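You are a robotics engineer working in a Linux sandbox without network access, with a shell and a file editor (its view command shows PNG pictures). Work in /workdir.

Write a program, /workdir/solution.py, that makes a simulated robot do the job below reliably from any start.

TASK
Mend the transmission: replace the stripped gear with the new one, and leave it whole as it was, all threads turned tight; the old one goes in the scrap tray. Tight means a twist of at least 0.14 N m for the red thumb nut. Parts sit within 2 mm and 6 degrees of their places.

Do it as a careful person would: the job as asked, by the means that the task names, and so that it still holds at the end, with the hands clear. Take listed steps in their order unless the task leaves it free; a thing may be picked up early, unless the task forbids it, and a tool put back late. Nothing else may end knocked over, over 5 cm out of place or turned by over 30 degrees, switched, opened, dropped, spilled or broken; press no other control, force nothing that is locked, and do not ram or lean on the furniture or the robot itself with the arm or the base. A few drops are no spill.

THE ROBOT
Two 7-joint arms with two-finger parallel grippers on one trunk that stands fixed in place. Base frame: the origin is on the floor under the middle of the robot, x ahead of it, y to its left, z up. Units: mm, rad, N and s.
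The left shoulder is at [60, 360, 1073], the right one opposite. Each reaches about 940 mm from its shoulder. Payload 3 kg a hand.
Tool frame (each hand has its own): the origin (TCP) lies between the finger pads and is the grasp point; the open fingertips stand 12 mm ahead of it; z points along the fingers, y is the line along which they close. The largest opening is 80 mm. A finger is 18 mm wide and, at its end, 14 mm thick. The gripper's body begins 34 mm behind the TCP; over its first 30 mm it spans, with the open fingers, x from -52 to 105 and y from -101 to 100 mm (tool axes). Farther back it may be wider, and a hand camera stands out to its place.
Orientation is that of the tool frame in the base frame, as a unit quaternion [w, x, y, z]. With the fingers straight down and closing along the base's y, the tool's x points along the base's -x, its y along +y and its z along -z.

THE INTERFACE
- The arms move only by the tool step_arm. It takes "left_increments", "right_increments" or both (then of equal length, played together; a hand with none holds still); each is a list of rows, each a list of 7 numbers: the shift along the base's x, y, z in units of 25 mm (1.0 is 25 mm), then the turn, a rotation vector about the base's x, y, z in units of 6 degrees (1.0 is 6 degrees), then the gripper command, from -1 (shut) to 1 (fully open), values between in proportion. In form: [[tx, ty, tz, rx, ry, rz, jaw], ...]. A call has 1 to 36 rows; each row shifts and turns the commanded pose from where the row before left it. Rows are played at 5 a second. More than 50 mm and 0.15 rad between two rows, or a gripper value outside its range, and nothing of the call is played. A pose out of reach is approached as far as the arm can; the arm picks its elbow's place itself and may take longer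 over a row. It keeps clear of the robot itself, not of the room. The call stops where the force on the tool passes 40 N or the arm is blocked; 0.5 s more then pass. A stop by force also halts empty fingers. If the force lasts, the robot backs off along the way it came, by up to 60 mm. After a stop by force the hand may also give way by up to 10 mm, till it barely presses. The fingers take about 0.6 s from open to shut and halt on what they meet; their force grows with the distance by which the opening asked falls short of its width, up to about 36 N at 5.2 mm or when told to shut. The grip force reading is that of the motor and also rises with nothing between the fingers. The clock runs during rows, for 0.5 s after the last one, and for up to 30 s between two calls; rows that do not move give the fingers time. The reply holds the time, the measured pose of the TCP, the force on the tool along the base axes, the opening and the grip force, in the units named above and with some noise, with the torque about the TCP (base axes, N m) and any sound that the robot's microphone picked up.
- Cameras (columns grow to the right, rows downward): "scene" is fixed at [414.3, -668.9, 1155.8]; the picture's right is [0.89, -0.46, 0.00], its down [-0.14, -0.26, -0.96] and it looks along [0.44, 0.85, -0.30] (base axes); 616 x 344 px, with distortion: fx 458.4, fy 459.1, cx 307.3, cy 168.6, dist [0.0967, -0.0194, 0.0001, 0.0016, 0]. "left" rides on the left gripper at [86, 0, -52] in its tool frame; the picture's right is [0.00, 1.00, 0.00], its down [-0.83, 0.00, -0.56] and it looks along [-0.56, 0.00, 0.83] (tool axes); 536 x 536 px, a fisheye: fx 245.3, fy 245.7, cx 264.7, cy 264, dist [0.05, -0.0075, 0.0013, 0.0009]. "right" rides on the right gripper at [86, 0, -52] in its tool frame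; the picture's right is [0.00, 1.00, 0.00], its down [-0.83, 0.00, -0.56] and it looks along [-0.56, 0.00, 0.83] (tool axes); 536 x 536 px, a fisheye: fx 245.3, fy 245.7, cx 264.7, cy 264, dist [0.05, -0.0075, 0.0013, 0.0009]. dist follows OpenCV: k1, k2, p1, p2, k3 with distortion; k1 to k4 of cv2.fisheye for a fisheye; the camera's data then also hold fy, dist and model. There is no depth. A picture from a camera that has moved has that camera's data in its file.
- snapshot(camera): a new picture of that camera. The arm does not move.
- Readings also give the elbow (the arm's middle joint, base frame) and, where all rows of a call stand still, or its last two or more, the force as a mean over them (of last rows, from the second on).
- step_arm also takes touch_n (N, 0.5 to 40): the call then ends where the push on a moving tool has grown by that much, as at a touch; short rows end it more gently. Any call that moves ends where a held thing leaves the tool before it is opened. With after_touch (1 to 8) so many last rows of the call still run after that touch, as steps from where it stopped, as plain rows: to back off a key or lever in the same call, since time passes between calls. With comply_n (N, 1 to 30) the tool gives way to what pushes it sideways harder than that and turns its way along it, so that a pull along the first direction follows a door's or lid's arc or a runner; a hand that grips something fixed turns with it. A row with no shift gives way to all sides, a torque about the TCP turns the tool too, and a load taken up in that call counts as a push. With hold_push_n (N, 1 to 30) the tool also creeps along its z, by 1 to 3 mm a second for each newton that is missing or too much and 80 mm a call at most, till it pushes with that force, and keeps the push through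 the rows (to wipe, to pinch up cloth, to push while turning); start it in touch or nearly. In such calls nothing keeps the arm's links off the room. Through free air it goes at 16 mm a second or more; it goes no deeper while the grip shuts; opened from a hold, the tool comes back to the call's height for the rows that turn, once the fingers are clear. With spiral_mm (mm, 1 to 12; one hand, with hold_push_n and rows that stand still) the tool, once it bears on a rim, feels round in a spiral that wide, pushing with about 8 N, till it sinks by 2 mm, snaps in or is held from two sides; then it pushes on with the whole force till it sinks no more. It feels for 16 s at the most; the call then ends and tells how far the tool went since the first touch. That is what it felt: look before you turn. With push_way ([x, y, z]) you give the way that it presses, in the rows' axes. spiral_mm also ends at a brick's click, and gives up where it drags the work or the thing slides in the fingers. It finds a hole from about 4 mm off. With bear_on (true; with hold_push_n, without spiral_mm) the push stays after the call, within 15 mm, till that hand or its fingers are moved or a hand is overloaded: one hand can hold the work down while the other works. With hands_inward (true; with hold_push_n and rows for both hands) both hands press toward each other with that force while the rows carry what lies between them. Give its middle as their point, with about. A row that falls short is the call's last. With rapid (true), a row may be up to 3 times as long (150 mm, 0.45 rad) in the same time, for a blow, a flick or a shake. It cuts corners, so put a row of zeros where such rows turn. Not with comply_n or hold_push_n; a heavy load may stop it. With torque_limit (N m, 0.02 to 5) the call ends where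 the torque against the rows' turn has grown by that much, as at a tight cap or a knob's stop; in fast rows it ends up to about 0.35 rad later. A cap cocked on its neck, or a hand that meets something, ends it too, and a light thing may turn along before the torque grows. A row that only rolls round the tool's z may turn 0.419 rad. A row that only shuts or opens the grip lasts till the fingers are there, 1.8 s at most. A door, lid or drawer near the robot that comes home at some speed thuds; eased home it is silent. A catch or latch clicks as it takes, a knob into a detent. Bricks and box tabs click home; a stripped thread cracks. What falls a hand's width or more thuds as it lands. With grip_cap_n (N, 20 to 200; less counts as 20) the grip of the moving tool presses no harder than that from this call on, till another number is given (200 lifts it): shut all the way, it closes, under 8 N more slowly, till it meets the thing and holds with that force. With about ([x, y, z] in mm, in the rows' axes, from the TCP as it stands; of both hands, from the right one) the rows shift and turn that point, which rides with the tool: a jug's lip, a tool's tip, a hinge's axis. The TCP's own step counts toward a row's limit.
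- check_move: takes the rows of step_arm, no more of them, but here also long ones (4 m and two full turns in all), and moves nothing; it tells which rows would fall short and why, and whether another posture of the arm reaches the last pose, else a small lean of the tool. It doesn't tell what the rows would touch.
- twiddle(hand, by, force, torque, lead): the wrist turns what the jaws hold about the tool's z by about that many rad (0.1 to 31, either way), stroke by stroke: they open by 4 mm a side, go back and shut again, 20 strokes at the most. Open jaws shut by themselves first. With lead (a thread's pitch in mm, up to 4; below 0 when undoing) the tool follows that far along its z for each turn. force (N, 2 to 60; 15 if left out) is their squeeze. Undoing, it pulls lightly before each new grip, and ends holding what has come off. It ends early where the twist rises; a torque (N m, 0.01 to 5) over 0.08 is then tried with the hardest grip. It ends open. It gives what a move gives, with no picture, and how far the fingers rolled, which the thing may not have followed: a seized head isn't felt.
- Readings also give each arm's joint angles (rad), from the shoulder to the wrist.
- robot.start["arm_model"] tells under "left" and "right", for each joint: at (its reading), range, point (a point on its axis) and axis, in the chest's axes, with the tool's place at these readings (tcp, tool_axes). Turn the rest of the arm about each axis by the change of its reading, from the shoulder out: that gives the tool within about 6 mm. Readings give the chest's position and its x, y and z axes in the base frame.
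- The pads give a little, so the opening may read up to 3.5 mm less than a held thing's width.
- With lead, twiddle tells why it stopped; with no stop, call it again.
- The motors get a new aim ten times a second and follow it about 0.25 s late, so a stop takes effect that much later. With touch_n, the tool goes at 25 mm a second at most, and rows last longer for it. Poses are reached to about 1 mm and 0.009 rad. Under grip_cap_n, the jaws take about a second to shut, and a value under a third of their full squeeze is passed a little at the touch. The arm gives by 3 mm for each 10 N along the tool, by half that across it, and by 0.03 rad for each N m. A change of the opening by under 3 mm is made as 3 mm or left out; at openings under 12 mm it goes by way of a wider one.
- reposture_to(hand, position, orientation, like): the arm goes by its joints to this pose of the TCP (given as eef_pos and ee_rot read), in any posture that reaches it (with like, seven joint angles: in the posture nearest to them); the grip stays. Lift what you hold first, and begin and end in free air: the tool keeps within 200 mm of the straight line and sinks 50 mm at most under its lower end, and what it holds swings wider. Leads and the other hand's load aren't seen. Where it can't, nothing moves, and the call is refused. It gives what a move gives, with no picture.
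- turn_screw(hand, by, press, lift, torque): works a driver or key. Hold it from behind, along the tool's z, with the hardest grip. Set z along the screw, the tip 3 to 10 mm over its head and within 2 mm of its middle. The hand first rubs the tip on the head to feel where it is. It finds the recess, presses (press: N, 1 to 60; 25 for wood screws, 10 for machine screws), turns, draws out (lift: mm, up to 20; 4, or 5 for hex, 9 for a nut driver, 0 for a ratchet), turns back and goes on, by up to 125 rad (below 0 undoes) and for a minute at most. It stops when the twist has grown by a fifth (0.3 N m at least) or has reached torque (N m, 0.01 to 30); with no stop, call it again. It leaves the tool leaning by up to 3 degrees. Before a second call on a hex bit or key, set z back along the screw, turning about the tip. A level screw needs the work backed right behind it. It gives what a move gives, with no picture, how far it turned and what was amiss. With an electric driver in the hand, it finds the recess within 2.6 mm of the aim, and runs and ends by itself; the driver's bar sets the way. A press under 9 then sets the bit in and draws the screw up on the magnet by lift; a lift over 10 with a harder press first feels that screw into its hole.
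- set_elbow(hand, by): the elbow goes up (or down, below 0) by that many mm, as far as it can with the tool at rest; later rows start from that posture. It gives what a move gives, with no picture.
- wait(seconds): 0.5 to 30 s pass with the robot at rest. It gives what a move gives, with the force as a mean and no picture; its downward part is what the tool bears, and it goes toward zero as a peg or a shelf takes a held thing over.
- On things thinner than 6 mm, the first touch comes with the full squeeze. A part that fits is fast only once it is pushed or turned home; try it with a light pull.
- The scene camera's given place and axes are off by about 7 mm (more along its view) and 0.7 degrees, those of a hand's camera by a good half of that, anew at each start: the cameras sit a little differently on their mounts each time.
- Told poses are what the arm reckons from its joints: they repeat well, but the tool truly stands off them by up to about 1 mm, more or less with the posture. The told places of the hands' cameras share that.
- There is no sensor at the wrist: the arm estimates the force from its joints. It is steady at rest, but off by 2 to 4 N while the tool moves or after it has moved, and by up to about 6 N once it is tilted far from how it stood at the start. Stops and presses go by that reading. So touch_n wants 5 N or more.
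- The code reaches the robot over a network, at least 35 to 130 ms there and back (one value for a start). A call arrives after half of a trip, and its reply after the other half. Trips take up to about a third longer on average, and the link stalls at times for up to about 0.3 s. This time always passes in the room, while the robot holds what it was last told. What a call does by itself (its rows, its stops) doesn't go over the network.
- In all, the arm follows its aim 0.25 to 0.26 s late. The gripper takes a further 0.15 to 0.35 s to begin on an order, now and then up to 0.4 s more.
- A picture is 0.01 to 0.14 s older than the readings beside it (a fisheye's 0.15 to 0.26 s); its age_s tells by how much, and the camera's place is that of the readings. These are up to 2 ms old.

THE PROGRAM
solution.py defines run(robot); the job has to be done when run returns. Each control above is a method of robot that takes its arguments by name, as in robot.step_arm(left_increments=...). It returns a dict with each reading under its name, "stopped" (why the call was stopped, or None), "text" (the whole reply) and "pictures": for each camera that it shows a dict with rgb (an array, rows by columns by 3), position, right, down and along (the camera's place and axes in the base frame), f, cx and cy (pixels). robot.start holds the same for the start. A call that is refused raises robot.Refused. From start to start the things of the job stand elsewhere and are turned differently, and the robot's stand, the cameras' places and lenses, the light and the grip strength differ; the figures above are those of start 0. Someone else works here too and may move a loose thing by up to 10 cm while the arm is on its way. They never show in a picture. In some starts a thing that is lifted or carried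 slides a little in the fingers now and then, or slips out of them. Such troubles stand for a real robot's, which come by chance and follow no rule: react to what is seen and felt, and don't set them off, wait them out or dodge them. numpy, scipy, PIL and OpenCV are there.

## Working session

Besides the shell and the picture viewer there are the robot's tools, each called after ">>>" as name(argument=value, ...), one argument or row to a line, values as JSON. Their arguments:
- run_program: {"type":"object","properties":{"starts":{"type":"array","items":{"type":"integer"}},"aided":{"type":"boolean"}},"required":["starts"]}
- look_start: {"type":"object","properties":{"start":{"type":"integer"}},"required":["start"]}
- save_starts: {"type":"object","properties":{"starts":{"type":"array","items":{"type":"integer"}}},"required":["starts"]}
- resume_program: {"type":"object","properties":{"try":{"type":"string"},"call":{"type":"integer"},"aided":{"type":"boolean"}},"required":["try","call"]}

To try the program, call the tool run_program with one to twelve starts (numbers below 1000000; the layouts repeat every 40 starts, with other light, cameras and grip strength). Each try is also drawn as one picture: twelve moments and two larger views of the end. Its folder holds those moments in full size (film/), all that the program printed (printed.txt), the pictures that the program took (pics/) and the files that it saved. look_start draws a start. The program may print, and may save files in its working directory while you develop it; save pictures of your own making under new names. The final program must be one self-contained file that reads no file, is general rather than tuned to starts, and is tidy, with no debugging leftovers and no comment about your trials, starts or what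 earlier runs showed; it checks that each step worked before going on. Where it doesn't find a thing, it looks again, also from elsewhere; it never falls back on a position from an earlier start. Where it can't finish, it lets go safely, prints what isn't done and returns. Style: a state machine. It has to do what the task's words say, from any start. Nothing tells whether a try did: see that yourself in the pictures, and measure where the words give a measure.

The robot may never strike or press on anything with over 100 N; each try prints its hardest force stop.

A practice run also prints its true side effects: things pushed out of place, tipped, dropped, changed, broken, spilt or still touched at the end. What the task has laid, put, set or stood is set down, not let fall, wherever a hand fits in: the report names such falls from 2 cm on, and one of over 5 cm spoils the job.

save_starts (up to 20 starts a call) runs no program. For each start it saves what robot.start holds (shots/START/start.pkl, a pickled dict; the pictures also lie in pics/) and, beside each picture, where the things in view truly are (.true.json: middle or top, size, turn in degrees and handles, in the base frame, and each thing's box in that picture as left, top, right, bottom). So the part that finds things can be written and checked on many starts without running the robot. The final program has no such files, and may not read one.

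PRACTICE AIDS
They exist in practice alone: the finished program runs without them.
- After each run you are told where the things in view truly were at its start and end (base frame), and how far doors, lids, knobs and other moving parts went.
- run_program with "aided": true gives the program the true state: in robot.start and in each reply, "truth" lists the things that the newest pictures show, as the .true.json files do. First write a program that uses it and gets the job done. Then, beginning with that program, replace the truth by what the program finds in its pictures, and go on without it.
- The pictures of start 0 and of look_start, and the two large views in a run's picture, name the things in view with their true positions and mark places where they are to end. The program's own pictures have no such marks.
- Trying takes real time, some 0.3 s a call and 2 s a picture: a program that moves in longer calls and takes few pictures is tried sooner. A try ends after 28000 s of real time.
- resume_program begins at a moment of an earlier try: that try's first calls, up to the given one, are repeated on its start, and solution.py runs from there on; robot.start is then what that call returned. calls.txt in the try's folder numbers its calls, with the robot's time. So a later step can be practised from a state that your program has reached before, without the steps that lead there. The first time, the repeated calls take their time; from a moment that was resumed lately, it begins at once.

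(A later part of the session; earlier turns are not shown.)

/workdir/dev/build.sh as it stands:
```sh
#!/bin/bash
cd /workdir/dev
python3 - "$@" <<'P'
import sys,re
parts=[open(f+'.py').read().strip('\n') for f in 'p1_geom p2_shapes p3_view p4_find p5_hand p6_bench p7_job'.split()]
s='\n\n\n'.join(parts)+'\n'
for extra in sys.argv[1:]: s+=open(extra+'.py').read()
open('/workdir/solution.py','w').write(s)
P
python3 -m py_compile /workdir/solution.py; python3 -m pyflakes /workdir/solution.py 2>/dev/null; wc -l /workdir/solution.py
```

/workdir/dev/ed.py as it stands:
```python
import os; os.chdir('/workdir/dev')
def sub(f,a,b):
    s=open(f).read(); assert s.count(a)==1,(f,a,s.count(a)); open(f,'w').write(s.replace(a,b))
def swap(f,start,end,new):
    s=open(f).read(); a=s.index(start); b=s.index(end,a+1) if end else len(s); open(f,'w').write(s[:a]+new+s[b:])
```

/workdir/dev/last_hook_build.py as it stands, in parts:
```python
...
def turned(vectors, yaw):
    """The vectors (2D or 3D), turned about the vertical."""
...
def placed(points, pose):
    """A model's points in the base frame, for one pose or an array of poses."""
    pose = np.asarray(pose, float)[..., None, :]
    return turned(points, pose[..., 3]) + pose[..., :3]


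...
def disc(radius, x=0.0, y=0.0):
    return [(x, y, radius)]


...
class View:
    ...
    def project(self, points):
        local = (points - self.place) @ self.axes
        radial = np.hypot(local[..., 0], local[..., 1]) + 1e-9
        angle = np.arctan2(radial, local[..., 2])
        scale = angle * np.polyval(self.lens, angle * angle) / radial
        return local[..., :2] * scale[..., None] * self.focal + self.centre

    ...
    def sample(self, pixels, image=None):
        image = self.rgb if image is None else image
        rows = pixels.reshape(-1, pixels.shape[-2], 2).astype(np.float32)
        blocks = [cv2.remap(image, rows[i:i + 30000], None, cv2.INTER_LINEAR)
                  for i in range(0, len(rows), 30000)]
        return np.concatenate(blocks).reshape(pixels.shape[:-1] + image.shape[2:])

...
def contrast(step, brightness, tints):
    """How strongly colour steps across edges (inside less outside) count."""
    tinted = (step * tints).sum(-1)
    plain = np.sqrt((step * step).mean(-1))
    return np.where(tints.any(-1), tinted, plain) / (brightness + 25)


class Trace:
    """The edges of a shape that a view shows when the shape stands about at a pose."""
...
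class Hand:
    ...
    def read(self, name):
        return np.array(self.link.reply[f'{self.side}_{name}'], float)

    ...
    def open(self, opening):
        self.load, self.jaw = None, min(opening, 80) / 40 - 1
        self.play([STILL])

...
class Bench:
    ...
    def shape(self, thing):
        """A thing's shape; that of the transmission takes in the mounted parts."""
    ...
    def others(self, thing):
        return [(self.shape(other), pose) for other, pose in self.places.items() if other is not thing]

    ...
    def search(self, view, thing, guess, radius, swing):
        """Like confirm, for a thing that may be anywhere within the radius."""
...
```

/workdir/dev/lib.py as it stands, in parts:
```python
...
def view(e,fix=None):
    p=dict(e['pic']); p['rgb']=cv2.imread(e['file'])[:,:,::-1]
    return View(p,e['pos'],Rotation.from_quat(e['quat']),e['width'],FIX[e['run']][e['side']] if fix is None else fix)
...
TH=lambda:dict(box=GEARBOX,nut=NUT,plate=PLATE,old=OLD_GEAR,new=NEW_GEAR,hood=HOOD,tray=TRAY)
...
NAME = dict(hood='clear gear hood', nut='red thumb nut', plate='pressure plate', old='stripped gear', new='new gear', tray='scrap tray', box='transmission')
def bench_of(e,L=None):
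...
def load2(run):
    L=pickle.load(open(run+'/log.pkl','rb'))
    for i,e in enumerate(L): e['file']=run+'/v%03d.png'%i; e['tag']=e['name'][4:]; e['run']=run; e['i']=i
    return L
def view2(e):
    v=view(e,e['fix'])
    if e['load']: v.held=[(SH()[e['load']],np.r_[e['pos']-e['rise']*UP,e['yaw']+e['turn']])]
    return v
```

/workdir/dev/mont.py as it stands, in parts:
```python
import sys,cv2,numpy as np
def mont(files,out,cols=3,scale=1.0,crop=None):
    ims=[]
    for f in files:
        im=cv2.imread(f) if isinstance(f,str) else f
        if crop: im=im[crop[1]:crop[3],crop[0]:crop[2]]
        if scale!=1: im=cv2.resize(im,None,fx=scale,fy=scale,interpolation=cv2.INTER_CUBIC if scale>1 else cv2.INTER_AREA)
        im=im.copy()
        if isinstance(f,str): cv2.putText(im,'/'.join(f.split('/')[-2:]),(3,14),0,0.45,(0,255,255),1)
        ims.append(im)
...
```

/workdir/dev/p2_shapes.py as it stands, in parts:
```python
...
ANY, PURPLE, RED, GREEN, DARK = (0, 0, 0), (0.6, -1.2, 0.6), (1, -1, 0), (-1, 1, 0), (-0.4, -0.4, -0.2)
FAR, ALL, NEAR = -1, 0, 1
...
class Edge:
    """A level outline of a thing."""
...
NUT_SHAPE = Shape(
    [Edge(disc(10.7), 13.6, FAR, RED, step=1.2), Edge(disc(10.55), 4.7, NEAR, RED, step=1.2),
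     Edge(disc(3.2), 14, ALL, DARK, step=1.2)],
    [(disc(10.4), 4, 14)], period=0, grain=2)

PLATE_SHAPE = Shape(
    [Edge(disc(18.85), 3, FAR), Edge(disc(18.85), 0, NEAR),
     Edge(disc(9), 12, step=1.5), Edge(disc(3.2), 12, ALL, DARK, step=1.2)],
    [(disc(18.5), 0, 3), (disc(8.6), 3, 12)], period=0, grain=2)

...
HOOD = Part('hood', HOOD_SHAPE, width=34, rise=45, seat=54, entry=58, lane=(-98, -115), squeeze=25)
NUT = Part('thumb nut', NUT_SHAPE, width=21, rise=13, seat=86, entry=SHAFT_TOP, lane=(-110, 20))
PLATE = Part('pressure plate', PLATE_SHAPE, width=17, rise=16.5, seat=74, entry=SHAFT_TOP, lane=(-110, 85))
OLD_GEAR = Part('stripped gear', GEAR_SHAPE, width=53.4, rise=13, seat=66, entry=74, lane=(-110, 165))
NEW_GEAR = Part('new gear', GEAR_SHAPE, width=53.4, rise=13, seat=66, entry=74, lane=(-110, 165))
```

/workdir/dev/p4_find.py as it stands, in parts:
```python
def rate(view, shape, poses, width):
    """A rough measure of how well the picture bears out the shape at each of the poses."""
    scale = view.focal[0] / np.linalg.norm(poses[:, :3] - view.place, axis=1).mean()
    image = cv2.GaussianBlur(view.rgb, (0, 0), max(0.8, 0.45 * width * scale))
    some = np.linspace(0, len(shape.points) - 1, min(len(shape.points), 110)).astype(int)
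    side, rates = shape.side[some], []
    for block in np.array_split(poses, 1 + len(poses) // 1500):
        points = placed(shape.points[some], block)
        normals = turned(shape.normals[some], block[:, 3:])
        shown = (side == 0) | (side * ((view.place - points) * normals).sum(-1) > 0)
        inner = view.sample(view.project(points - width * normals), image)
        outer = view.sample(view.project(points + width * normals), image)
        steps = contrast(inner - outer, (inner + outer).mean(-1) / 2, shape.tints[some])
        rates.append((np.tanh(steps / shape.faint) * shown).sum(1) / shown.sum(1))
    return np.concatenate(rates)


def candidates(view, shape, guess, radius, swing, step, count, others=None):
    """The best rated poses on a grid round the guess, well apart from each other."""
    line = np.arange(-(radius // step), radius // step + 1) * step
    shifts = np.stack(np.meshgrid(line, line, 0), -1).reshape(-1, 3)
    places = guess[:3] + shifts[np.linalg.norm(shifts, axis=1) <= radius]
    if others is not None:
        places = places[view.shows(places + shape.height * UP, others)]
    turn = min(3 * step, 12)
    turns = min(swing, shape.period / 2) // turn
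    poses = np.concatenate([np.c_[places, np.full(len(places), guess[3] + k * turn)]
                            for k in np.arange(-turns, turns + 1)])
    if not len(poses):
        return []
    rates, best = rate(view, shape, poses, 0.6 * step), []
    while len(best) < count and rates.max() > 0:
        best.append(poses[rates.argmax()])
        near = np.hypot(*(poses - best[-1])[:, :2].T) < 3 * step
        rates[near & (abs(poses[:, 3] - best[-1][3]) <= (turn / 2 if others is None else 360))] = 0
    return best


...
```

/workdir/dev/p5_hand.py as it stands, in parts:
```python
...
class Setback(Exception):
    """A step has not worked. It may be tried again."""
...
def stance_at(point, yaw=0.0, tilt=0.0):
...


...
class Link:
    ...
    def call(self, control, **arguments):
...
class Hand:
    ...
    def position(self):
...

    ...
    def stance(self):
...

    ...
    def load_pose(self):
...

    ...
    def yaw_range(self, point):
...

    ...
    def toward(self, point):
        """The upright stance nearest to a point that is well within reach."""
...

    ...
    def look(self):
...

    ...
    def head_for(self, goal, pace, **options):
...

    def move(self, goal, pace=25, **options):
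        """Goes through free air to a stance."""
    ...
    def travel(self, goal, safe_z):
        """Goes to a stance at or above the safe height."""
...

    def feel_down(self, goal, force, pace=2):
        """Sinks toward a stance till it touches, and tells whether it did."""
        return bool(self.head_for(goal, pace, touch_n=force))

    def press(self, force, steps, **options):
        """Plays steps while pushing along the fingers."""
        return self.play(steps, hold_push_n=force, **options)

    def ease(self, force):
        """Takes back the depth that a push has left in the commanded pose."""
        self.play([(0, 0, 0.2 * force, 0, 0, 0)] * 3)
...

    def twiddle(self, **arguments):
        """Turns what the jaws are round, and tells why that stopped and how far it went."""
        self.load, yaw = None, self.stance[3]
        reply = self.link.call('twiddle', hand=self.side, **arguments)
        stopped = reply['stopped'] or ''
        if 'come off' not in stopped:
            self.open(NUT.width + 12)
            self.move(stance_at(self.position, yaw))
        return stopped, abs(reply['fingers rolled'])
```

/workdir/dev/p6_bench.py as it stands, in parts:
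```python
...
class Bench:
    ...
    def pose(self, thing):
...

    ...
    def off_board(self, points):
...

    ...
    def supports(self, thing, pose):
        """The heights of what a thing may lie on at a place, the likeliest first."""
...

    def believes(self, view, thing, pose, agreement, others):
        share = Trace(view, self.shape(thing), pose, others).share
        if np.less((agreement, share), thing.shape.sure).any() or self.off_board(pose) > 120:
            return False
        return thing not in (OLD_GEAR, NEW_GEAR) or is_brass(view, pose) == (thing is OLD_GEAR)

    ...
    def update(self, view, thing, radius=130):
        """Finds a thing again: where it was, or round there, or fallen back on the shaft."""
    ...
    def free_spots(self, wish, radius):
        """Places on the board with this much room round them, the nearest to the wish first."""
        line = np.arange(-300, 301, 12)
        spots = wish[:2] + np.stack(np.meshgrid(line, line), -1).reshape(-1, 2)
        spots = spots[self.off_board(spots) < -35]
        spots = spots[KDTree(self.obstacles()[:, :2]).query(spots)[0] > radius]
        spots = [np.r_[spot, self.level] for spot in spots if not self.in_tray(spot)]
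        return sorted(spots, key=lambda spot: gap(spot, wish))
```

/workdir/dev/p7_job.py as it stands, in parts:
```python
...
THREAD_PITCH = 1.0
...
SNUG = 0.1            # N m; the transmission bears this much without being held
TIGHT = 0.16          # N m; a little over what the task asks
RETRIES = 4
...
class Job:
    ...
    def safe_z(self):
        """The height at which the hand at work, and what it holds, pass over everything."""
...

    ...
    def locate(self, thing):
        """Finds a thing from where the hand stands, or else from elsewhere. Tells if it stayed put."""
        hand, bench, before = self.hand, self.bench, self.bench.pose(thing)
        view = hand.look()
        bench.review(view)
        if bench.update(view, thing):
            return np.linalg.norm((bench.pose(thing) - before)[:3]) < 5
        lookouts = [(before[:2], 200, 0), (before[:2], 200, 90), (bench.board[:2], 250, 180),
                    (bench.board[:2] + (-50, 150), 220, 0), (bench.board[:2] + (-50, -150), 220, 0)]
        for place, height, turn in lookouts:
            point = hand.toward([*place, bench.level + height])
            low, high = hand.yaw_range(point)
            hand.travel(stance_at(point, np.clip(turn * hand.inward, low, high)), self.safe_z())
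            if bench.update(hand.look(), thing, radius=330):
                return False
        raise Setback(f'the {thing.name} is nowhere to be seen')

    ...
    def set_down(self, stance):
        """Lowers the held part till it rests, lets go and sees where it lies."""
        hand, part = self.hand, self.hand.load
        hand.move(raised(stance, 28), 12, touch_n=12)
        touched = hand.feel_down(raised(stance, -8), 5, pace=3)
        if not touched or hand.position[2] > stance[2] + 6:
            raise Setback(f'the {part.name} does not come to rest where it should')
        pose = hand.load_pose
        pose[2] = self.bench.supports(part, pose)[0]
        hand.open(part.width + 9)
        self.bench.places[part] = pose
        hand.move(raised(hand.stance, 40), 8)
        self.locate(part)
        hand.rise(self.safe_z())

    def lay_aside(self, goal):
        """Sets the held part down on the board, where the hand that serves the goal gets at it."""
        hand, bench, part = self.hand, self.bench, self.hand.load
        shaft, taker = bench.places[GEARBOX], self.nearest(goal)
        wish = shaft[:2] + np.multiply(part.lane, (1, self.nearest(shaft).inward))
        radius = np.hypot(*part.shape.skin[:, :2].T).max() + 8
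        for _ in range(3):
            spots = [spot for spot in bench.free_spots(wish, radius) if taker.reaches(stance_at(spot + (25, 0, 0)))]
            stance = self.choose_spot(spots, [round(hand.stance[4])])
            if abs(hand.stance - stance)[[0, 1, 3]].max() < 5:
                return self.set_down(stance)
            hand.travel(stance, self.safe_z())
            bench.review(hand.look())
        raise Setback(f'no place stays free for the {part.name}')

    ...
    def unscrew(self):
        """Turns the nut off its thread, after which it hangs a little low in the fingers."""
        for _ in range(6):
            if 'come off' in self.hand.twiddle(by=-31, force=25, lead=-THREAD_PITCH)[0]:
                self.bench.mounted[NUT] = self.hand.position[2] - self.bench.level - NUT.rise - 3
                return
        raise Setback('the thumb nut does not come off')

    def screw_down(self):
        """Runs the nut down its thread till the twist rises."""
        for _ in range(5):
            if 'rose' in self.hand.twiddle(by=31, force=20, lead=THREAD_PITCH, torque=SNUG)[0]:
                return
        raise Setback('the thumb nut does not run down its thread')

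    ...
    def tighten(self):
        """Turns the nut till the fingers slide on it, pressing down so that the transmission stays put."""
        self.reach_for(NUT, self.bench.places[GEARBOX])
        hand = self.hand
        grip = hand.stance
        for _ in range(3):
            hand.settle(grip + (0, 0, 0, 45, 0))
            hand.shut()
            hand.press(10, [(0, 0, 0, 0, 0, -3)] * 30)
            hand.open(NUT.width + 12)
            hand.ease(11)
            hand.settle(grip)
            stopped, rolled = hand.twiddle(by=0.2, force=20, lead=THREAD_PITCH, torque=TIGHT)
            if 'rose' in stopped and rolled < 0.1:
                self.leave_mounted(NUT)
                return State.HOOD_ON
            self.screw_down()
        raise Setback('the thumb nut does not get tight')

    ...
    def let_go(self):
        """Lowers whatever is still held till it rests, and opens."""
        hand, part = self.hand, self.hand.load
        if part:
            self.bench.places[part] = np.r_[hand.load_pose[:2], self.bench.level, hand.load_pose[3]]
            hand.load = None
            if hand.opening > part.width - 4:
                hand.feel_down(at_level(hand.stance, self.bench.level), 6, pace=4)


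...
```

View /tmp/a.png

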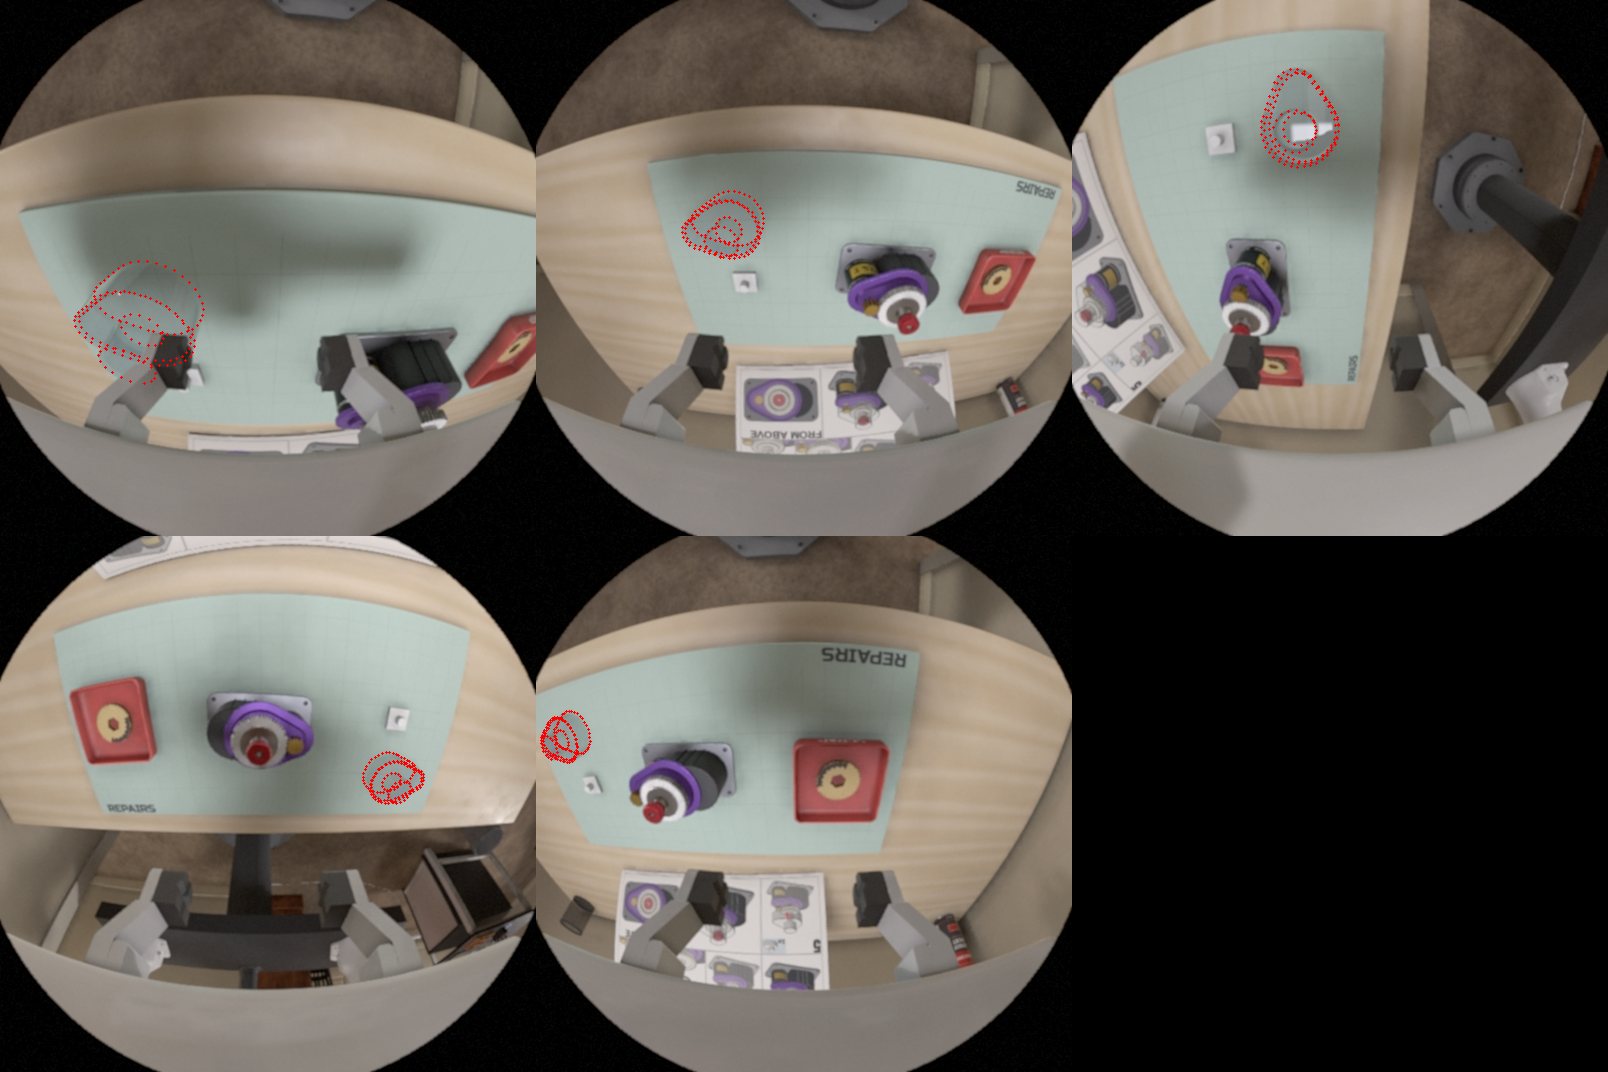

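```bash
cd /workdir; cat > dev/t33.py <<'P'
exec(open('/workdir/dev/lib.py').read())
import time,collections
from multiprocessing import Pool
cv2.setNumThreads(1)
if len(sys.argv)>2: exec(open(sys.argv[2]).read())
runs=sorted(glob.glob('runs/029_*')+glob.glob('runs/024_*'))
keys=sys.argv[1].split(',')
def cases(k,n):
    out=[]
    for run in runs:
        for e in load2(run):
            if e['board'] is None or k not in e['seen'] and NAME[k] not in e['seen'] or e['tag'].startswith('survey'): continue
            if not e['fix'].any(): continue
            B,held=bench_of(e);th=TH()[k]
            if th not in B.places or e['load']==k: continue
            if gap(B.places[th],e['pos'])>135: continue
            out.append(e)
    rng=np.random.default_rng(1);rng.shuffle(out)
    return out[:n]
def job(a):
    k,e=a;th=TH()[k];v=view2(e);B,held=bench_of(e);B.board=e['board'].copy()
    dz=B.board[2]-748
    for t in B.places: B.places[t]=B.places[t]+(0,0,dz,0)
    t=B.places[th].copy()
    if Trace(v,B.shape(th),t,B.others(th)+v.held).share<th.shape.sure[1]+.05: return None
    rng=np.random.default_rng(e['i']);g=t+np.r_[turned([rng.uniform(30,100),0],rng.uniform(0,360)),0,rng.uniform(-15,15)]
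    B.places[th]=g;t0=time.process_time()
    ok=B.search(v,th,g,130,40)
    return k,e['run'],e['i'],ok,gap(B.places[th],t),time.process_time()-t0,e['pos'][2]-748,gap(t,e['pos'])
with Pool(2) as p:
  for k in keys:
    R=[r for r in p.map(job,[(k,e) for e in cases(k,70)]) if r]
    print(k,len(R),'found',sum(r[3] and r[4]<4 for r in R),'wrong',[(r[1][5:],r[2],round(r[4])) for r in R if r[3] and r[4]>=4],'missed',[(r[1][5:],r[2],round(r[6]),round(r[7])) for r in R if not r[3]],'t %.1f'%np.mean([r[5] for r in R]),flush=True)
P
export OMP_NUM_THREADS=1 OPENBLAS_NUM_THREADS=1; time python3 dev/t33.py hood,nut,plate,new,old
```

```text
hood 64 found 60 wrong [] missed [('024_start13', 33, 131, 129), ('029_start2', 28, 131, 130), ('029_start1', 34, 132, 130), ('029_start9', 47, 65, 75)] t 1.9
nut 70 found 70 wrong [] missed [] t 0.8
plate 65 found 65 wrong [] missed [] t 0.9
new 58 found 53 wrong [('024_start0', 42, 6), ('024_start4', 52, 7), ('029_start5', 8, 6), ('024_start0', 32, 5), ('029_start6', 8, 8)] missed [] t 2.0
old 66 found 66 wrong [] missed [] t 1.8
real	4m42.751s
user	7m29.388s
sys	0m27.459s
```

```bash
cd /workdir/dev; python3 - <<'P'
from ed import *
swap('p4_find.py','def rate(','def candidates(','''def rate(view, shape, poses, width):
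    """A rough measure of how well the picture bears out the shape at each of the poses."""
    def steps(points, way):
        inner = view.sample(view.project(points - width * way), image)
        outer = view.sample(view.project(points + width * way), image)
        return np.tanh(contrast(inner - outer, (inner + outer).mean(-1) / 2, shape.tints[some]) / shape.faint)

    scale = view.focal[0] / np.linalg.norm(poses[:, :3] - view.place, axis=1).mean()
    image = cv2.GaussianBlur(view.rgb, (0, 0), max(0.8, 0.45 * width * scale))
    some = np.linspace(0, len(shape.points) - 1, min(len(shape.points), 110)).astype(int)
    side, rates = shape.side[some], []
    for block in np.array_split(poses, 1 + len(poses) // 1500):
        points = placed(shape.points[some], block)
        normals = turned(shape.normals[some], block[:, 3:])
        shown = (side == 0) | (side * ((view.place - points) * normals).sum(-1) > 0)
        merit = steps(points, normals)
        if not shape.opaque:
            merit -= steps(points, np.cross(UP, normals))
        rates.append((merit * shown).sum(1) / shown.sum(1))
    return np.concatenate(rates)


''')
P
cd ..; export OMP_NUM_THREADS=1 OPENBLAS_NUM_THREADS=1; time python3 dev/t33.py hood; python3 dev/t32.py
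```

```text
hood 64 found 59 wrong [] missed [('029_start8', 29, 40, 132), ('024_start13', 33, 131, 129), ('029_start2', 28, 131, 130), ('029_start1', 34, 132, 130), ('029_start9', 47, 65, 75)] t 2.9
47 [ 637.2 -164.7  812.6] 0.0 [ 0.39 -0.79  0.2   0.92] 0.8226950354609929 0.6527777777777778 [0.23]
2.2389681339263916 [(array([ 592., -114.,  748.,  -37.]), array([0.3])), (array([ 613., -198.,  748.,  -28.]), array([0.3])), (array([ 592., -204.,  748.,   35.]), array([0.28])), (array([ 613., -170.,  748.,  -28.]), array([0.27])), (array([ 604., -194.,  748.,   -1.]), array([0.28])), (array([ 616., -182.,  748.,  -28.]), array([0.27]))]
48 [ 637.1 -164.8  948. ] 7.105427357601002e-15 [-0.22 -1.2  -0.43 -2.71] 0.7887323943661971 1.0 [0.41]
52.74135494232178 [(array([ 664., -234.,  748.,   -1.]), array([0.47])), (array([ 724.,  114.,  748., -154.]), array([0.42])), (array([742., 118., 748., -73.]), array([0.4])), (array([733., 120., 748.,  53.]), array([0.4])), (array([742., 130., 748., -64.]), array([0.39])), (array([733., 112., 748.,  71.]), array([0.35]))]
49 [ 637.4 -165.2  948.5] 90.00051581779258 [ 0.21 -0.89  0.3  -0.08] 0.9512195121951219 1.0 [0.43]
52.738988161087036 [(array([ 667., -234.,  748.,   -1.]), array([0.41])), (array([742., 124., 748., -64.]), array([0.34])), (array([ 730.,  108.,  748., -154.]), array([0.32])), (array([718., 120., 748.,  71.]), array([0.32])), (array([751., 120., 748., -64.]), array([0.31])), (array([ 664., -242.,  748.,    8.]), array([0.31]))]
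50 [740.2 -50.5 997.4] 179.8854085937622 [ 0.46 -1.64 -0.3   7.13] 0.6164383561643836 1.0 [0.56]
64.94676208496094 [(array([ 664., -234.,  748.,    8.]), array([0.52])), (array([760., 132., 748.,  98.]), array([0.36])), (array([754., 124., 748., -64.]), array([0.36])), (array([766., 114., 748., -73.]), array([0.33])), (array([745.,   0., 748.,  44.]), array([0.33])), (array([748., 136., 748.,  62.]), array([0.32]))]
51 [682.5  92.4 969.4] -0.11413315596067974 [ 0.8  -2.55 -0.61  2.97] 0.7486910994764397 0.9271844660194175 [0.52]
36.887752532958984 [(array([ 664., -234.,  748.,    8.]), array([0.49])), (array([739., 136., 748.,  53.]), array([0.32])), (array([ 658., -206.,  748.,  -10.]), array([0.31])), (array([ 730.,  130.,  748., -154.]), array([0.3])), (array([ 667., -242.,  748.,    8.]), array([0.3])), (array([ 664., -224.,  748.,    8.]), array([0.29]))]
real	1m41.701s
user	2m43.842s
sys	0m21.093s
```

```bash
cd /workdir/dev; python3 - <<'P'
from ed import *
swap('p5_hand.py','    def feel_down(','    def press(','''    def feel_down(self, goal, force, pace=2):
        """Sinks toward a stance, and tells whether it touched: a true touch comes twice at one height."""
        height = np.inf
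        while self.head_for(goal, pace, touch_n=force):
            if self.position[2] > height - 1:
                return True
            height = self.position[2]
        return False

''')
swap('p5_hand.py','    def twiddle(',None,'''    def twiddle(self, **arguments):
        """Turns what the jaws are round, and tells why that stopped, if it did."""
        self.load, yaw = None, self.stance[3]
        stopped = self.link.call('twiddle', hand=self.side, **arguments)['stopped'] or ''
        if 'come off' not in stopped:
            self.open(NUT.width + 12)
            self.move(stance_at(self.position, yaw))
        return stopped
''')
sub('p7_job.py',"lead=-THREAD_PITCH)[0]:","lead=-THREAD_PITCH):")
sub('p7_job.py',"torque=SNUG)[0]:","torque=SNUG):")
sub('p7_job.py',"""            stopped, rolled = hand.twiddle(by=0.2, force=20, lead=THREAD_PITCH, torque=TIGHT)
            if 'rose' in stopped and rolled < 0.1:
""","""            if 'rose' in hand.twiddle(by=0.4, force=20, lead=THREAD_PITCH, torque=TIGHT):
""")
sub('p7_job.py',"TIGHT = 0.16 ","TIGHT = 0.15 ")
sub('p2_shapes.py',"""    [Edge(disc(10.7), 13.6, FAR, RED, step=1.2), Edge(disc(10.55), 4.7, NEAR, RED, step=1.2),
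     Edge(disc(3.2), 14, ALL, DARK, step=1.2)],""","""    [Edge(disc(10.7), 14.2, FAR, RED, step=1.2), Edge(disc(10.55), 5.3, NEAR, RED, step=1.2),
     Edge(disc(3.2), 14.6, ALL, DARK, step=1.2)],""")
sub('p2_shapes.py',"[(disc(10.4), 4, 14)]","[(disc(10.4), 4.6, 14.5)]")
sub('p2_shapes.py',"""    [Edge(disc(18.85), 3, FAR), Edge(disc(18.85), 0, NEAR),
     Edge(disc(9), 12, step=1.5), Edge(disc(3.2), 12, ALL, DARK, step=1.2)],
    [(disc(18.5), 0, 3), (disc(8.6), 3, 12)]""","""    [Edge(disc(18.85), 3.8, FAR), Edge(disc(18.85), 0.8, NEAR),
     Edge(disc(9), 12.8, step=1.5), Edge(disc(3.2), 12.8, ALL, DARK, step=1.2)],
    [(disc(18.5), 0.8, 3.8), (disc(8.6), 3.8, 12.8)]""")
sub('p2_shapes.py',"lane=(-110, 20))","lane=(-115, 15))")
sub('p2_shapes.py',"lane=(-110, 85))","lane=(-115, 75))")
sub('p6_bench.py',"""        line = np.arange(-300, 301, 12)
        spots = wish[:2] + np.stack(np.meshgrid(line, line), -1).reshape(-1, 2)
        spots = spots[self.off_board(spots) < -35]
""","""        line = np.arange(-304, 305, 8)
        spots = wish[:2] + np.stack(np.meshgrid(line, line), -1).reshape(-1, 2)
        spots = spots[self.off_board(spots) < 5 - min(radius, 42)]
""")
sub('p7_job.py',"spot + (25, 0, 0)","spot + (12, 0, 0)")
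sub('p7_job.py',"""            self.bench.places[part] = np.r_[hand.load_pose[:2], self.bench.level, hand.load_pose[3]]
            hand.load = None
""","""            self.bench.note_laid(part, hand.load_pose)
            hand.load = None
""")
sub('p7_job.py',"""        pose = hand.load_pose
        pose[2] = self.bench.supports(part, pose)[0]
        hand.open(part.width + 9)
        self.bench.places[part] = pose
""","""        self.bench.note_laid(part, hand.load_pose)
        hand.open(part.width + 9)
""")
sub('p6_bench.py',"""    def believes(""","""    def note_laid(self, part, pose):
        self.places[part] = np.r_[pose[:2], self.supports(part, pose)[0], pose[3]]

    def believes(""")
swap('p7_job.py',"        lookouts = [(before[:2], 200, 0)","        raise Setback(f'the {thing.name} is nowhere to be seen')","""        middle = bench.board[:2]
        lookouts = [(before[:2], 170, 0, 130), (before[:2], 200, 90, 130), (middle, 250, 180, 330),
                    (middle + (-50, 150), 220, 0, 330), (middle + (-50, -150), 220, 0, 330)]
        for place, height, turn, radius in lookouts:
            point = hand.toward([*place, bench.level + height])
            low, high = hand.yaw_range(point)
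            hand.travel(stance_at(point, np.clip(turn * hand.inward, low, high)), self.safe_z())
            if bench.update(hand.look(), thing, radius):
                return False
""")
P
sed -i 's/lane=(-110, 165))/lane=(-112, 165))/' p2_shapes.py; grep -n "lane=" p2_shapes.py; ./build.sh hook
```

```text
111:HOOD = Part('hood', HOOD_SHAPE, width=34, rise=45, seat=54, entry=58, lane=(-98, -115), squeeze=25)
112:NUT = Part('thumb nut', NUT_SHAPE, width=21, rise=13, seat=86, entry=SHAFT_TOP, lane=(-115, 15))
113:PLATE = Part('pressure plate', PLATE_SHAPE, width=17, rise=16.5, seat=74, entry=SHAFT_TOP, lane=(-115, 75))
114:OLD_GEAR = Part('stripped gear', GEAR_SHAPE, width=53.4, rise=13, seat=66, entry=74, lane=(-112, 165))
115:NEW_GEAR = Part('new gear', GEAR_SHAPE, width=53.4, rise=13, seat=66, entry=74, lane=(-112, 165))
1394 /workdir/solution.py
```

>>> run_program(
  starts=[3,0,12,15,16,17,18,19,20,25,26,30],
  aided=true,
)

```text
start 3: the program ran to its end; ended at 854 s after 393 calls; force stops 0; side effects: none; picture: runs/032_start3/film.png
truly, at the start (base frame, mm): new gear middle [800.0, -130.0, 759.0], turned -90.0 degrees; pressure plate middle [785.0, 50.0, 828.0], turned -90.0 degrees; red thumb nut middle [785.0, 50.0, 841.0], turned -90.0 degrees; clear gear hood middle [785.0, 40.0, 828.0], turned -90.0 degrees; stripped gear middle [785.0, 50.0, 818.0], turned -90.0 degrees; spur scrap top [800.0, 245.0, 752.0], turned -90.0 degrees; scrap tray middle [800.0, 245.0, 760.0], turned -90.0 degrees; transmission middle [785.0, 52.0, 797.0], turned -90.0 degrees; repair board middle [790.0, 50.0, 753.0], turned -90.0 degrees
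truly, at the end (base frame, mm): new gear middle [784.0, 49.0, 818.0], turned -35.0 degrees; pressure plate middle [784.0, 49.0, 828.0], turned -77.0 degrees; red thumb nut middle [784.0, 48.0, 841.0], turned 175.0 degrees; clear gear hood middle [784.0, 39.0, 828.0], turned -93.0 degrees; stripped gear middle [800.0, 245.0, 756.0], turned -46.0 degrees; spur scrap top [800.0, 245.0, 752.0], turned -90.0 degrees
While taking off the pressure plate: the pressure plate has slipped out of the fingers.
The transmission is mended, and the stripped gear is in the scrap tray.

start 0: the program ran to its end; ended at 840 s after 367 calls; force stops 0; side effects: none; picture: runs/032_start0/film.png
truly, at the start (base frame, mm): new gear middle [800.0, -130.0, 759.0], turned -90.0 degrees; pressure plate middle [785.0, 50.0, 828.0], turned -90.0 degrees; red thumb nut middle [785.0, 50.0, 841.0], turned -90.0 degrees; clear gear hood middle [785.0, 40.0, 828.0], turned -90.0 degrees; stripped gear middle [785.0, 50.0, 818.0], turned -90.0 degrees; spur scrap top [800.0, 245.0, 752.0], turned -90.0 degrees; scrap tray middle [800.0, 245.0, 760.0], turned -90.0 degrees; transmission middle [785.0, 52.0, 797.0], turned -90.0 degrees; repair board middle [790.0, 50.0, 753.0], turned -90.0 degrees
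truly, at the end (base frame, mm): new gear middle [781.0, 51.0, 818.0], turned -153.0 degrees; pressure plate middle [781.0, 51.0, 828.0], turned -93.0 degrees; red thumb nut middle [781.0, 51.0, 841.0], turned 176.0 degrees; clear gear hood middle [780.0, 42.0, 828.0], turned -93.0 degrees; stripped gear middle [800.0, 245.0, 756.0], turned -45.0 degrees; spur scrap top [800.0, 245.0, 752.0], turned -90.0 degrees
The transmission is mended, and the stripped gear is in the scrap tray.

start 12: the program ran to its end; ended at 858 s after 369 calls; force stops 0; side effects: none; picture: runs/032_start12/film.png
truly, at the start (base frame, mm): new gear middle [750.0, -280.0, 759.0], turned -90.0 degrees; pressure plate middle [735.0, -100.0, 828.0], turned -90.0 degrees; red thumb nut middle [735.0, -100.0, 841.0], turned -90.0 degrees; clear gear hood middle [735.0, -110.0, 828.0], turned -90.0 degrees; stripped gear middle [735.0, -100.0, 818.0], turned -90.0 degrees; spur scrap top [750.0, 95.0, 752.0], turned -90.0 degrees; scrap tray middle [750.0, 95.0, 760.0], turned -90.0 degrees; transmission middle [735.0, -98.0, 797.0], turned -90.0 degrees; repair board middle [740.0, -100.0, 753.0], turned -90.0 degrees
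truly, at the end (base frame, mm): new gear middle [736.0, -102.0, 818.0], turned -93.0 degrees; pressure plate middle [736.0, -103.0, 828.0], turned -95.0 degrees; red thumb nut middle [736.0, -103.0, 841.0], turned 95.0 degrees; clear gear hood middle [736.0, -112.0, 828.0], turned -92.0 degrees; stripped gear middle [750.0, 95.0, 756.0], turned 166.0 degrees; spur scrap top [750.0, 95.0, 752.0], turned -90.0 degrees
The transmission is mended, and the stripped gear is in the scrap tray.

start 15: the program ran to its end; ended at 920 s after 396 calls; force stops 0; side effects: none; picture: runs/032_start15/film.png
truly, at the start (base frame, mm): new gear middle [750.0, -180.0, 759.0], turned -90.0 degrees; pressure plate middle [735.0, 0.0, 828.0], turned -90.0 degrees; red thumb nut middle [735.0, 0.0, 841.0], turned -90.0 degrees; clear gear hood middle [735.0, -10.0, 828.0], turned -90.0 degrees; stripped gear middle [735.0, 0.0, 818.0], turned -90.0 degrees; spur scrap top [750.0, 195.0, 752.0], turned -90.0 degrees; scrap tray middle [750.0, 195.0, 760.0], turned -90.0 degrees; transmission middle [735.0, 2.0, 797.0], turned -90.0 degrees; repair board middle [740.0, 0.0, 753.0], turned -90.0 degrees
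truly, at the end (base frame, mm): new gear middle [735.0, -1.0, 818.0], turned -103.0 degrees; pressure plate middle [735.0, -1.0, 828.0], turned -107.0 degrees; red thumb nut middle [735.0, -1.0, 841.0], turned 150.0 degrees; clear gear hood middle [733.0, -11.0, 828.0], turned -100.0 degrees; stripped gear middle [752.0, 194.0, 756.0], turned -48.0 degrees; spur scrap top [750.0, 195.0, 752.0], turned -90.0 degrees
The transmission is mended, and the stripped gear is in the scrap tray.

start 16: the program ran to its end; ended at 843 s after 356 calls; force stops 0; side effects: none; picture: runs/032_start16/film.png
truly, at the start (base frame, mm): new gear middle [750.0, -230.0, 759.0], turned -90.0 degrees; pressure plate middle [735.0, -50.0, 828.0], turned -90.0 degrees; red thumb nut middle [735.0, -50.0, 841.0], turned -90.0 degrees; clear gear hood middle [735.0, -60.0, 828.0], turned -90.0 degrees; stripped gear middle [735.0, -50.0, 818.0], turned -90.0 degrees; spur scrap top [750.0, 145.0, 752.0], turned -90.0 degrees; scrap tray middle [750.0, 145.0, 760.0], turned -90.0 degrees; transmission middle [735.0, -48.0, 797.0], turned -90.0 degrees; repair board middle [740.0, -50.0, 753.0], turned -90.0 degrees
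truly, at the end (base frame, mm): new gear middle [735.0, -52.0, 818.0], turned -95.0 degrees; pressure plate middle [735.0, -51.0, 828.0], turned -94.0 degrees; red thumb nut middle [735.0, -52.0, 841.0], turned 120.0 degrees; clear gear hood middle [735.0, -61.0, 828.0], turned -91.0 degrees; stripped gear middle [750.0, 145.0, 756.0], turned -44.0 degrees; spur scrap top [750.0, 145.0, 752.0], turned -90.0 degrees
The transmission is mended, and the stripped gear is in the scrap tray.

start 17: the program ran to its end; ended at 890 s after 401 calls; force stops 0; side effects: none; picture: runs/032_start17/film.png
truly, at the start (base frame, mm): new gear middle [800.0, -230.0, 759.0], turned -90.0 degrees; pressure plate middle [785.0, -50.0, 828.0], turned -90.0 degrees; red thumb nut middle [785.0, -50.0, 841.0], turned -90.0 degrees; clear gear hood middle [785.0, -60.0, 828.0], turned -90.0 degrees; stripped gear middle [785.0, -50.0, 818.0], turned -90.0 degrees; spur scrap top [800.0, 145.0, 752.0], turned -90.0 degrees; scrap tray middle [800.0, 145.0, 760.0], turned -90.0 degrees; transmission middle [785.0, -48.0, 797.0], turned -90.0 degrees
truly, at the end (base frame, mm): new gear middle [785.0, -51.0, 818.0], turned -91.0 degrees; pressure plate middle [786.0, -51.0, 828.0], turned -92.0 degrees; red thumb nut middle [785.0, -51.0, 841.0], turned 98.0 degrees; clear gear hood middle [785.0, -61.0, 828.0], turned -90.0 degrees; stripped gear middle [799.0, 146.0, 756.0], turned 169.0 degrees; spur scrap top [800.0, 145.0, 752.0], turned -90.0 degrees
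The transmission is mended, and the stripped gear is in the scrap tray.

start 18: the program ran to its end; ended at 902 s after 390 calls; force stops 1, the hardest at 40 N; side effects: none; picture: runs/032_start18/film.png
truly, at the start (base frame, mm): new gear middle [750.0, -230.0, 759.0], turned -90.0 degrees; pressure plate middle [735.0, -50.0, 828.0], turned -90.0 degrees; red thumb nut middle [735.0, -50.0, 841.0], turned -90.0 degrees; clear gear hood middle [735.0, -60.0, 828.0], turned -90.0 degrees; stripped gear middle [735.0, -50.0, 818.0], turned -90.0 degrees; spur scrap top [750.0, 145.0, 752.0], turned -90.0 degrees; scrap tray middle [750.0, 145.0, 760.0], turned -90.0 degrees; transmission middle [735.0, -48.0, 797.0], turned -90.0 degrees
truly, at the end (base frame, mm): new gear middle [734.0, -47.0, 818.0], turned -100.0 degrees; pressure plate middle [734.0, -48.0, 828.0], turned -99.0 degrees; red thumb nut middle [734.0, -47.0, 841.0], turned 101.0 degrees; clear gear hood middle [733.0, -57.0, 828.0], turned -95.0 degrees; stripped gear middle [749.0, 145.0, 756.0], turned -44.0 degrees; spur scrap top [751.0, 145.0, 752.0], turned -90.0 degrees
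The transmission is mended, and the stripped gear is in the scrap tray.

start 19: the program ran to its end; ended at 951 s after 440 calls; force stops 0; side effects: none; picture: runs/032_start19/film.png
truly, at the start (base frame, mm): new gear middle [750.0, -230.0, 759.0], turned -90.0 degrees; pressure plate middle [735.0, -50.0, 828.0], turned -90.0 degrees; red thumb nut middle [735.0, -50.0, 841.0], turned -90.0 degrees; clear gear hood middle [735.0, -60.0, 828.0], turned -90.0 degrees; stripped gear middle [735.0, -50.0, 818.0], turned -90.0 degrees; spur scrap top [750.0, 145.0, 752.0], turned -90.0 degrees; scrap tray middle [750.0, 145.0, 760.0], turned -90.0 degrees; transmission middle [735.0, -48.0, 797.0], turned -90.0 degrees
truly, at the end (base frame, mm): new gear middle [733.0, -49.0, 818.0], turned 148.0 degrees; pressure plate middle [734.0, -49.0, 828.0], turned -18.0 degrees; red thumb nut middle [733.0, -49.0, 841.0], turned 122.0 degrees; clear gear hood middle [733.0, -59.0, 828.0], turned -91.0 degrees; stripped gear middle [749.0, 145.0, 756.0], turned -45.0 degrees; spur scrap top [750.0, 145.0, 752.0], turned -90.0 degrees
While taking off the pressure plate: the pressure plate has slipped out of the fingers.
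While taking off the pressure plate: the pressure plate has slipped out of the fingers.
While fitting the hood: the hood has slipped out of the fingers.
While fitting the hood: the hood sits badly in the fingers.
The transmission is mended, and the stripped gear is in the scrap tray.

start 20: the program ran to its end; ended at 893 s after 383 calls; force stops 0; side effects: none; picture: runs/032_start20/film.png
truly, at the start (base frame, mm): new gear middle [750.0, -230.0, 759.0], turned -90.0 degrees; pressure plate middle [735.0, -50.0, 828.0], turned -90.0 degrees; red thumb nut middle [735.0, -50.0, 841.0], turned -90.0 degrees; clear gear hood middle [735.0, -60.0, 828.0], turned -90.0 degrees; stripped gear middle [735.0, -50.0, 818.0], turned -90.0 degrees; spur scrap top [750.0, 145.0, 752.0], turned -90.0 degrees; scrap tray middle [750.0, 145.0, 760.0], turned -90.0 degrees
truly, at the end (base frame, mm): new gear middle [734.0, -50.0, 818.0], turned -93.0 degrees; pressure plate middle [734.0, -50.0, 828.0], turned -92.0 degrees; red thumb nut middle [734.0, -50.0, 841.0], turned 118.0 degrees; clear gear hood middle [734.0, -60.0, 828.0], turned -90.0 degrees; stripped gear middle [750.0, 146.0, 756.0], turned -44.0 degrees; spur scrap top [750.0, 145.0, 752.0], turned -90.0 degrees
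While taking off the hood: the hood does not come to rest where it should.
The transmission is mended, and the stripped gear is in the scrap tray.

start 25: the program ran to its end; ended at 908 s after 415 calls; force stops 0; side effects: none; picture: runs/032_start25/film.png
truly, at the start (base frame, mm): new gear middle [800.0, -280.0, 759.0], turned -90.0 degrees; pressure plate middle [785.0, -100.0, 828.0], turned -90.0 degrees; red thumb nut middle [785.0, -100.0, 841.0], turned -90.0 degrees; clear gear hood middle [785.0, -110.0, 828.0], turned -90.0 degrees; stripped gear middle [785.0, -100.0, 818.0], turned -90.0 degrees; spur scrap top [800.0, 95.0, 752.0], turned -90.0 degrees; scrap tray middle [800.0, 95.0, 760.0], turned -90.0 degrees; transmission middle [785.0, -98.0, 797.0], turned -90.0 degrees
truly, at the end (base frame, mm): new gear middle [785.0, -101.0, 818.0], turned -91.0 degrees; pressure plate middle [785.0, -102.0, 828.0], turned -93.0 degrees; red thumb nut middle [785.0, -101.0, 841.0], turned 101.0 degrees; clear gear hood middle [785.0, -111.0, 828.0], turned -90.0 degrees; stripped gear middle [799.0, 95.0, 756.0], turned 165.0 degrees; spur scrap top [800.0, 95.0, 752.0], turned -90.0 degrees
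The transmission is mended, and the stripped gear is in the scrap tray.

start 26: the program ran to its end; ended at 1195 s after 609 calls; force stops 0; side effects: none; picture: runs/032_start26/film.png
truly, at the start (base frame, mm): new gear middle [800.0, -280.0, 759.0], turned -90.0 degrees; pressure plate middle [785.0, -100.0, 828.0], turned -90.0 degrees; red thumb nut middle [785.0, -100.0, 841.0], turned -90.0 degrees; clear gear hood middle [785.0, -110.0, 828.0], turned -90.0 degrees; stripped gear middle [785.0, -100.0, 818.0], turned -90.0 degrees; spur scrap top [800.0, 95.0, 752.0], turned -90.0 degrees; scrap tray middle [800.0, 95.0, 760.0], turned -90.0 degrees
truly, at the end (base frame, mm): new gear middle [785.0, -104.0, 818.0], turned 143.0 degrees; pressure plate middle [785.0, -104.0, 828.0], turned -93.0 degrees; red thumb nut middle [785.0, -104.0, 841.0], turned 95.0 degrees; clear gear hood middle [785.0, -113.0, 828.0], turned -94.0 degrees; stripped gear middle [800.0, 95.0, 756.0], turned 166.0 degrees; spur scrap top [800.0, 95.0, 752.0], turned -90.0 degrees
While taking off the thumb nut: the thumb nut has slipped out of the fingers.
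While fitting the new gear: the new gear does not go on.
While fitting the new gear: the new gear does not go on.
The transmission is mended, and the stripped gear is in the scrap tray.

start 30: the program ran to its end; ended at 886 s after 379 calls; force stops 0; side effects: none; picture: runs/032_start30/film.png
truly, at the start (base frame, mm): new gear middle [750.0, -280.0, 759.0], turned -90.0 degrees; pressure plate middle [735.0, -100.0, 828.0], turned -90.0 degrees; red thumb nut middle [735.0, -100.0, 841.0], turned -90.0 degrees; clear gear hood middle [735.0, -110.0, 828.0], turned -90.0 degrees; stripped gear middle [735.0, -100.0, 818.0], turned -90.0 degrees; spur scrap top [750.0, 95.0, 752.0], turned -90.0 degrees; scrap tray middle [750.0, 95.0, 760.0], turned -90.0 degrees; transmission middle [735.0, -98.0, 797.0], turned -90.0 degrees
truly, at the end (base frame, mm): new gear middle [736.0, -101.0, 818.0], turned -96.0 degrees; pressure plate middle [735.0, -102.0, 828.0], turned -94.0 degrees; red thumb nut middle [736.0, -101.0, 841.0], turned 117.0 degrees; clear gear hood middle [735.0, -111.0, 828.0], turned -93.0 degrees; stripped gear middle [750.0, 95.0, 756.0], turned 165.0 degrees; spur scrap top [750.0, 95.0, 752.0], turned -90.0 degrees
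The transmission is mended, and the stripped gear is in the scrap tray.
```

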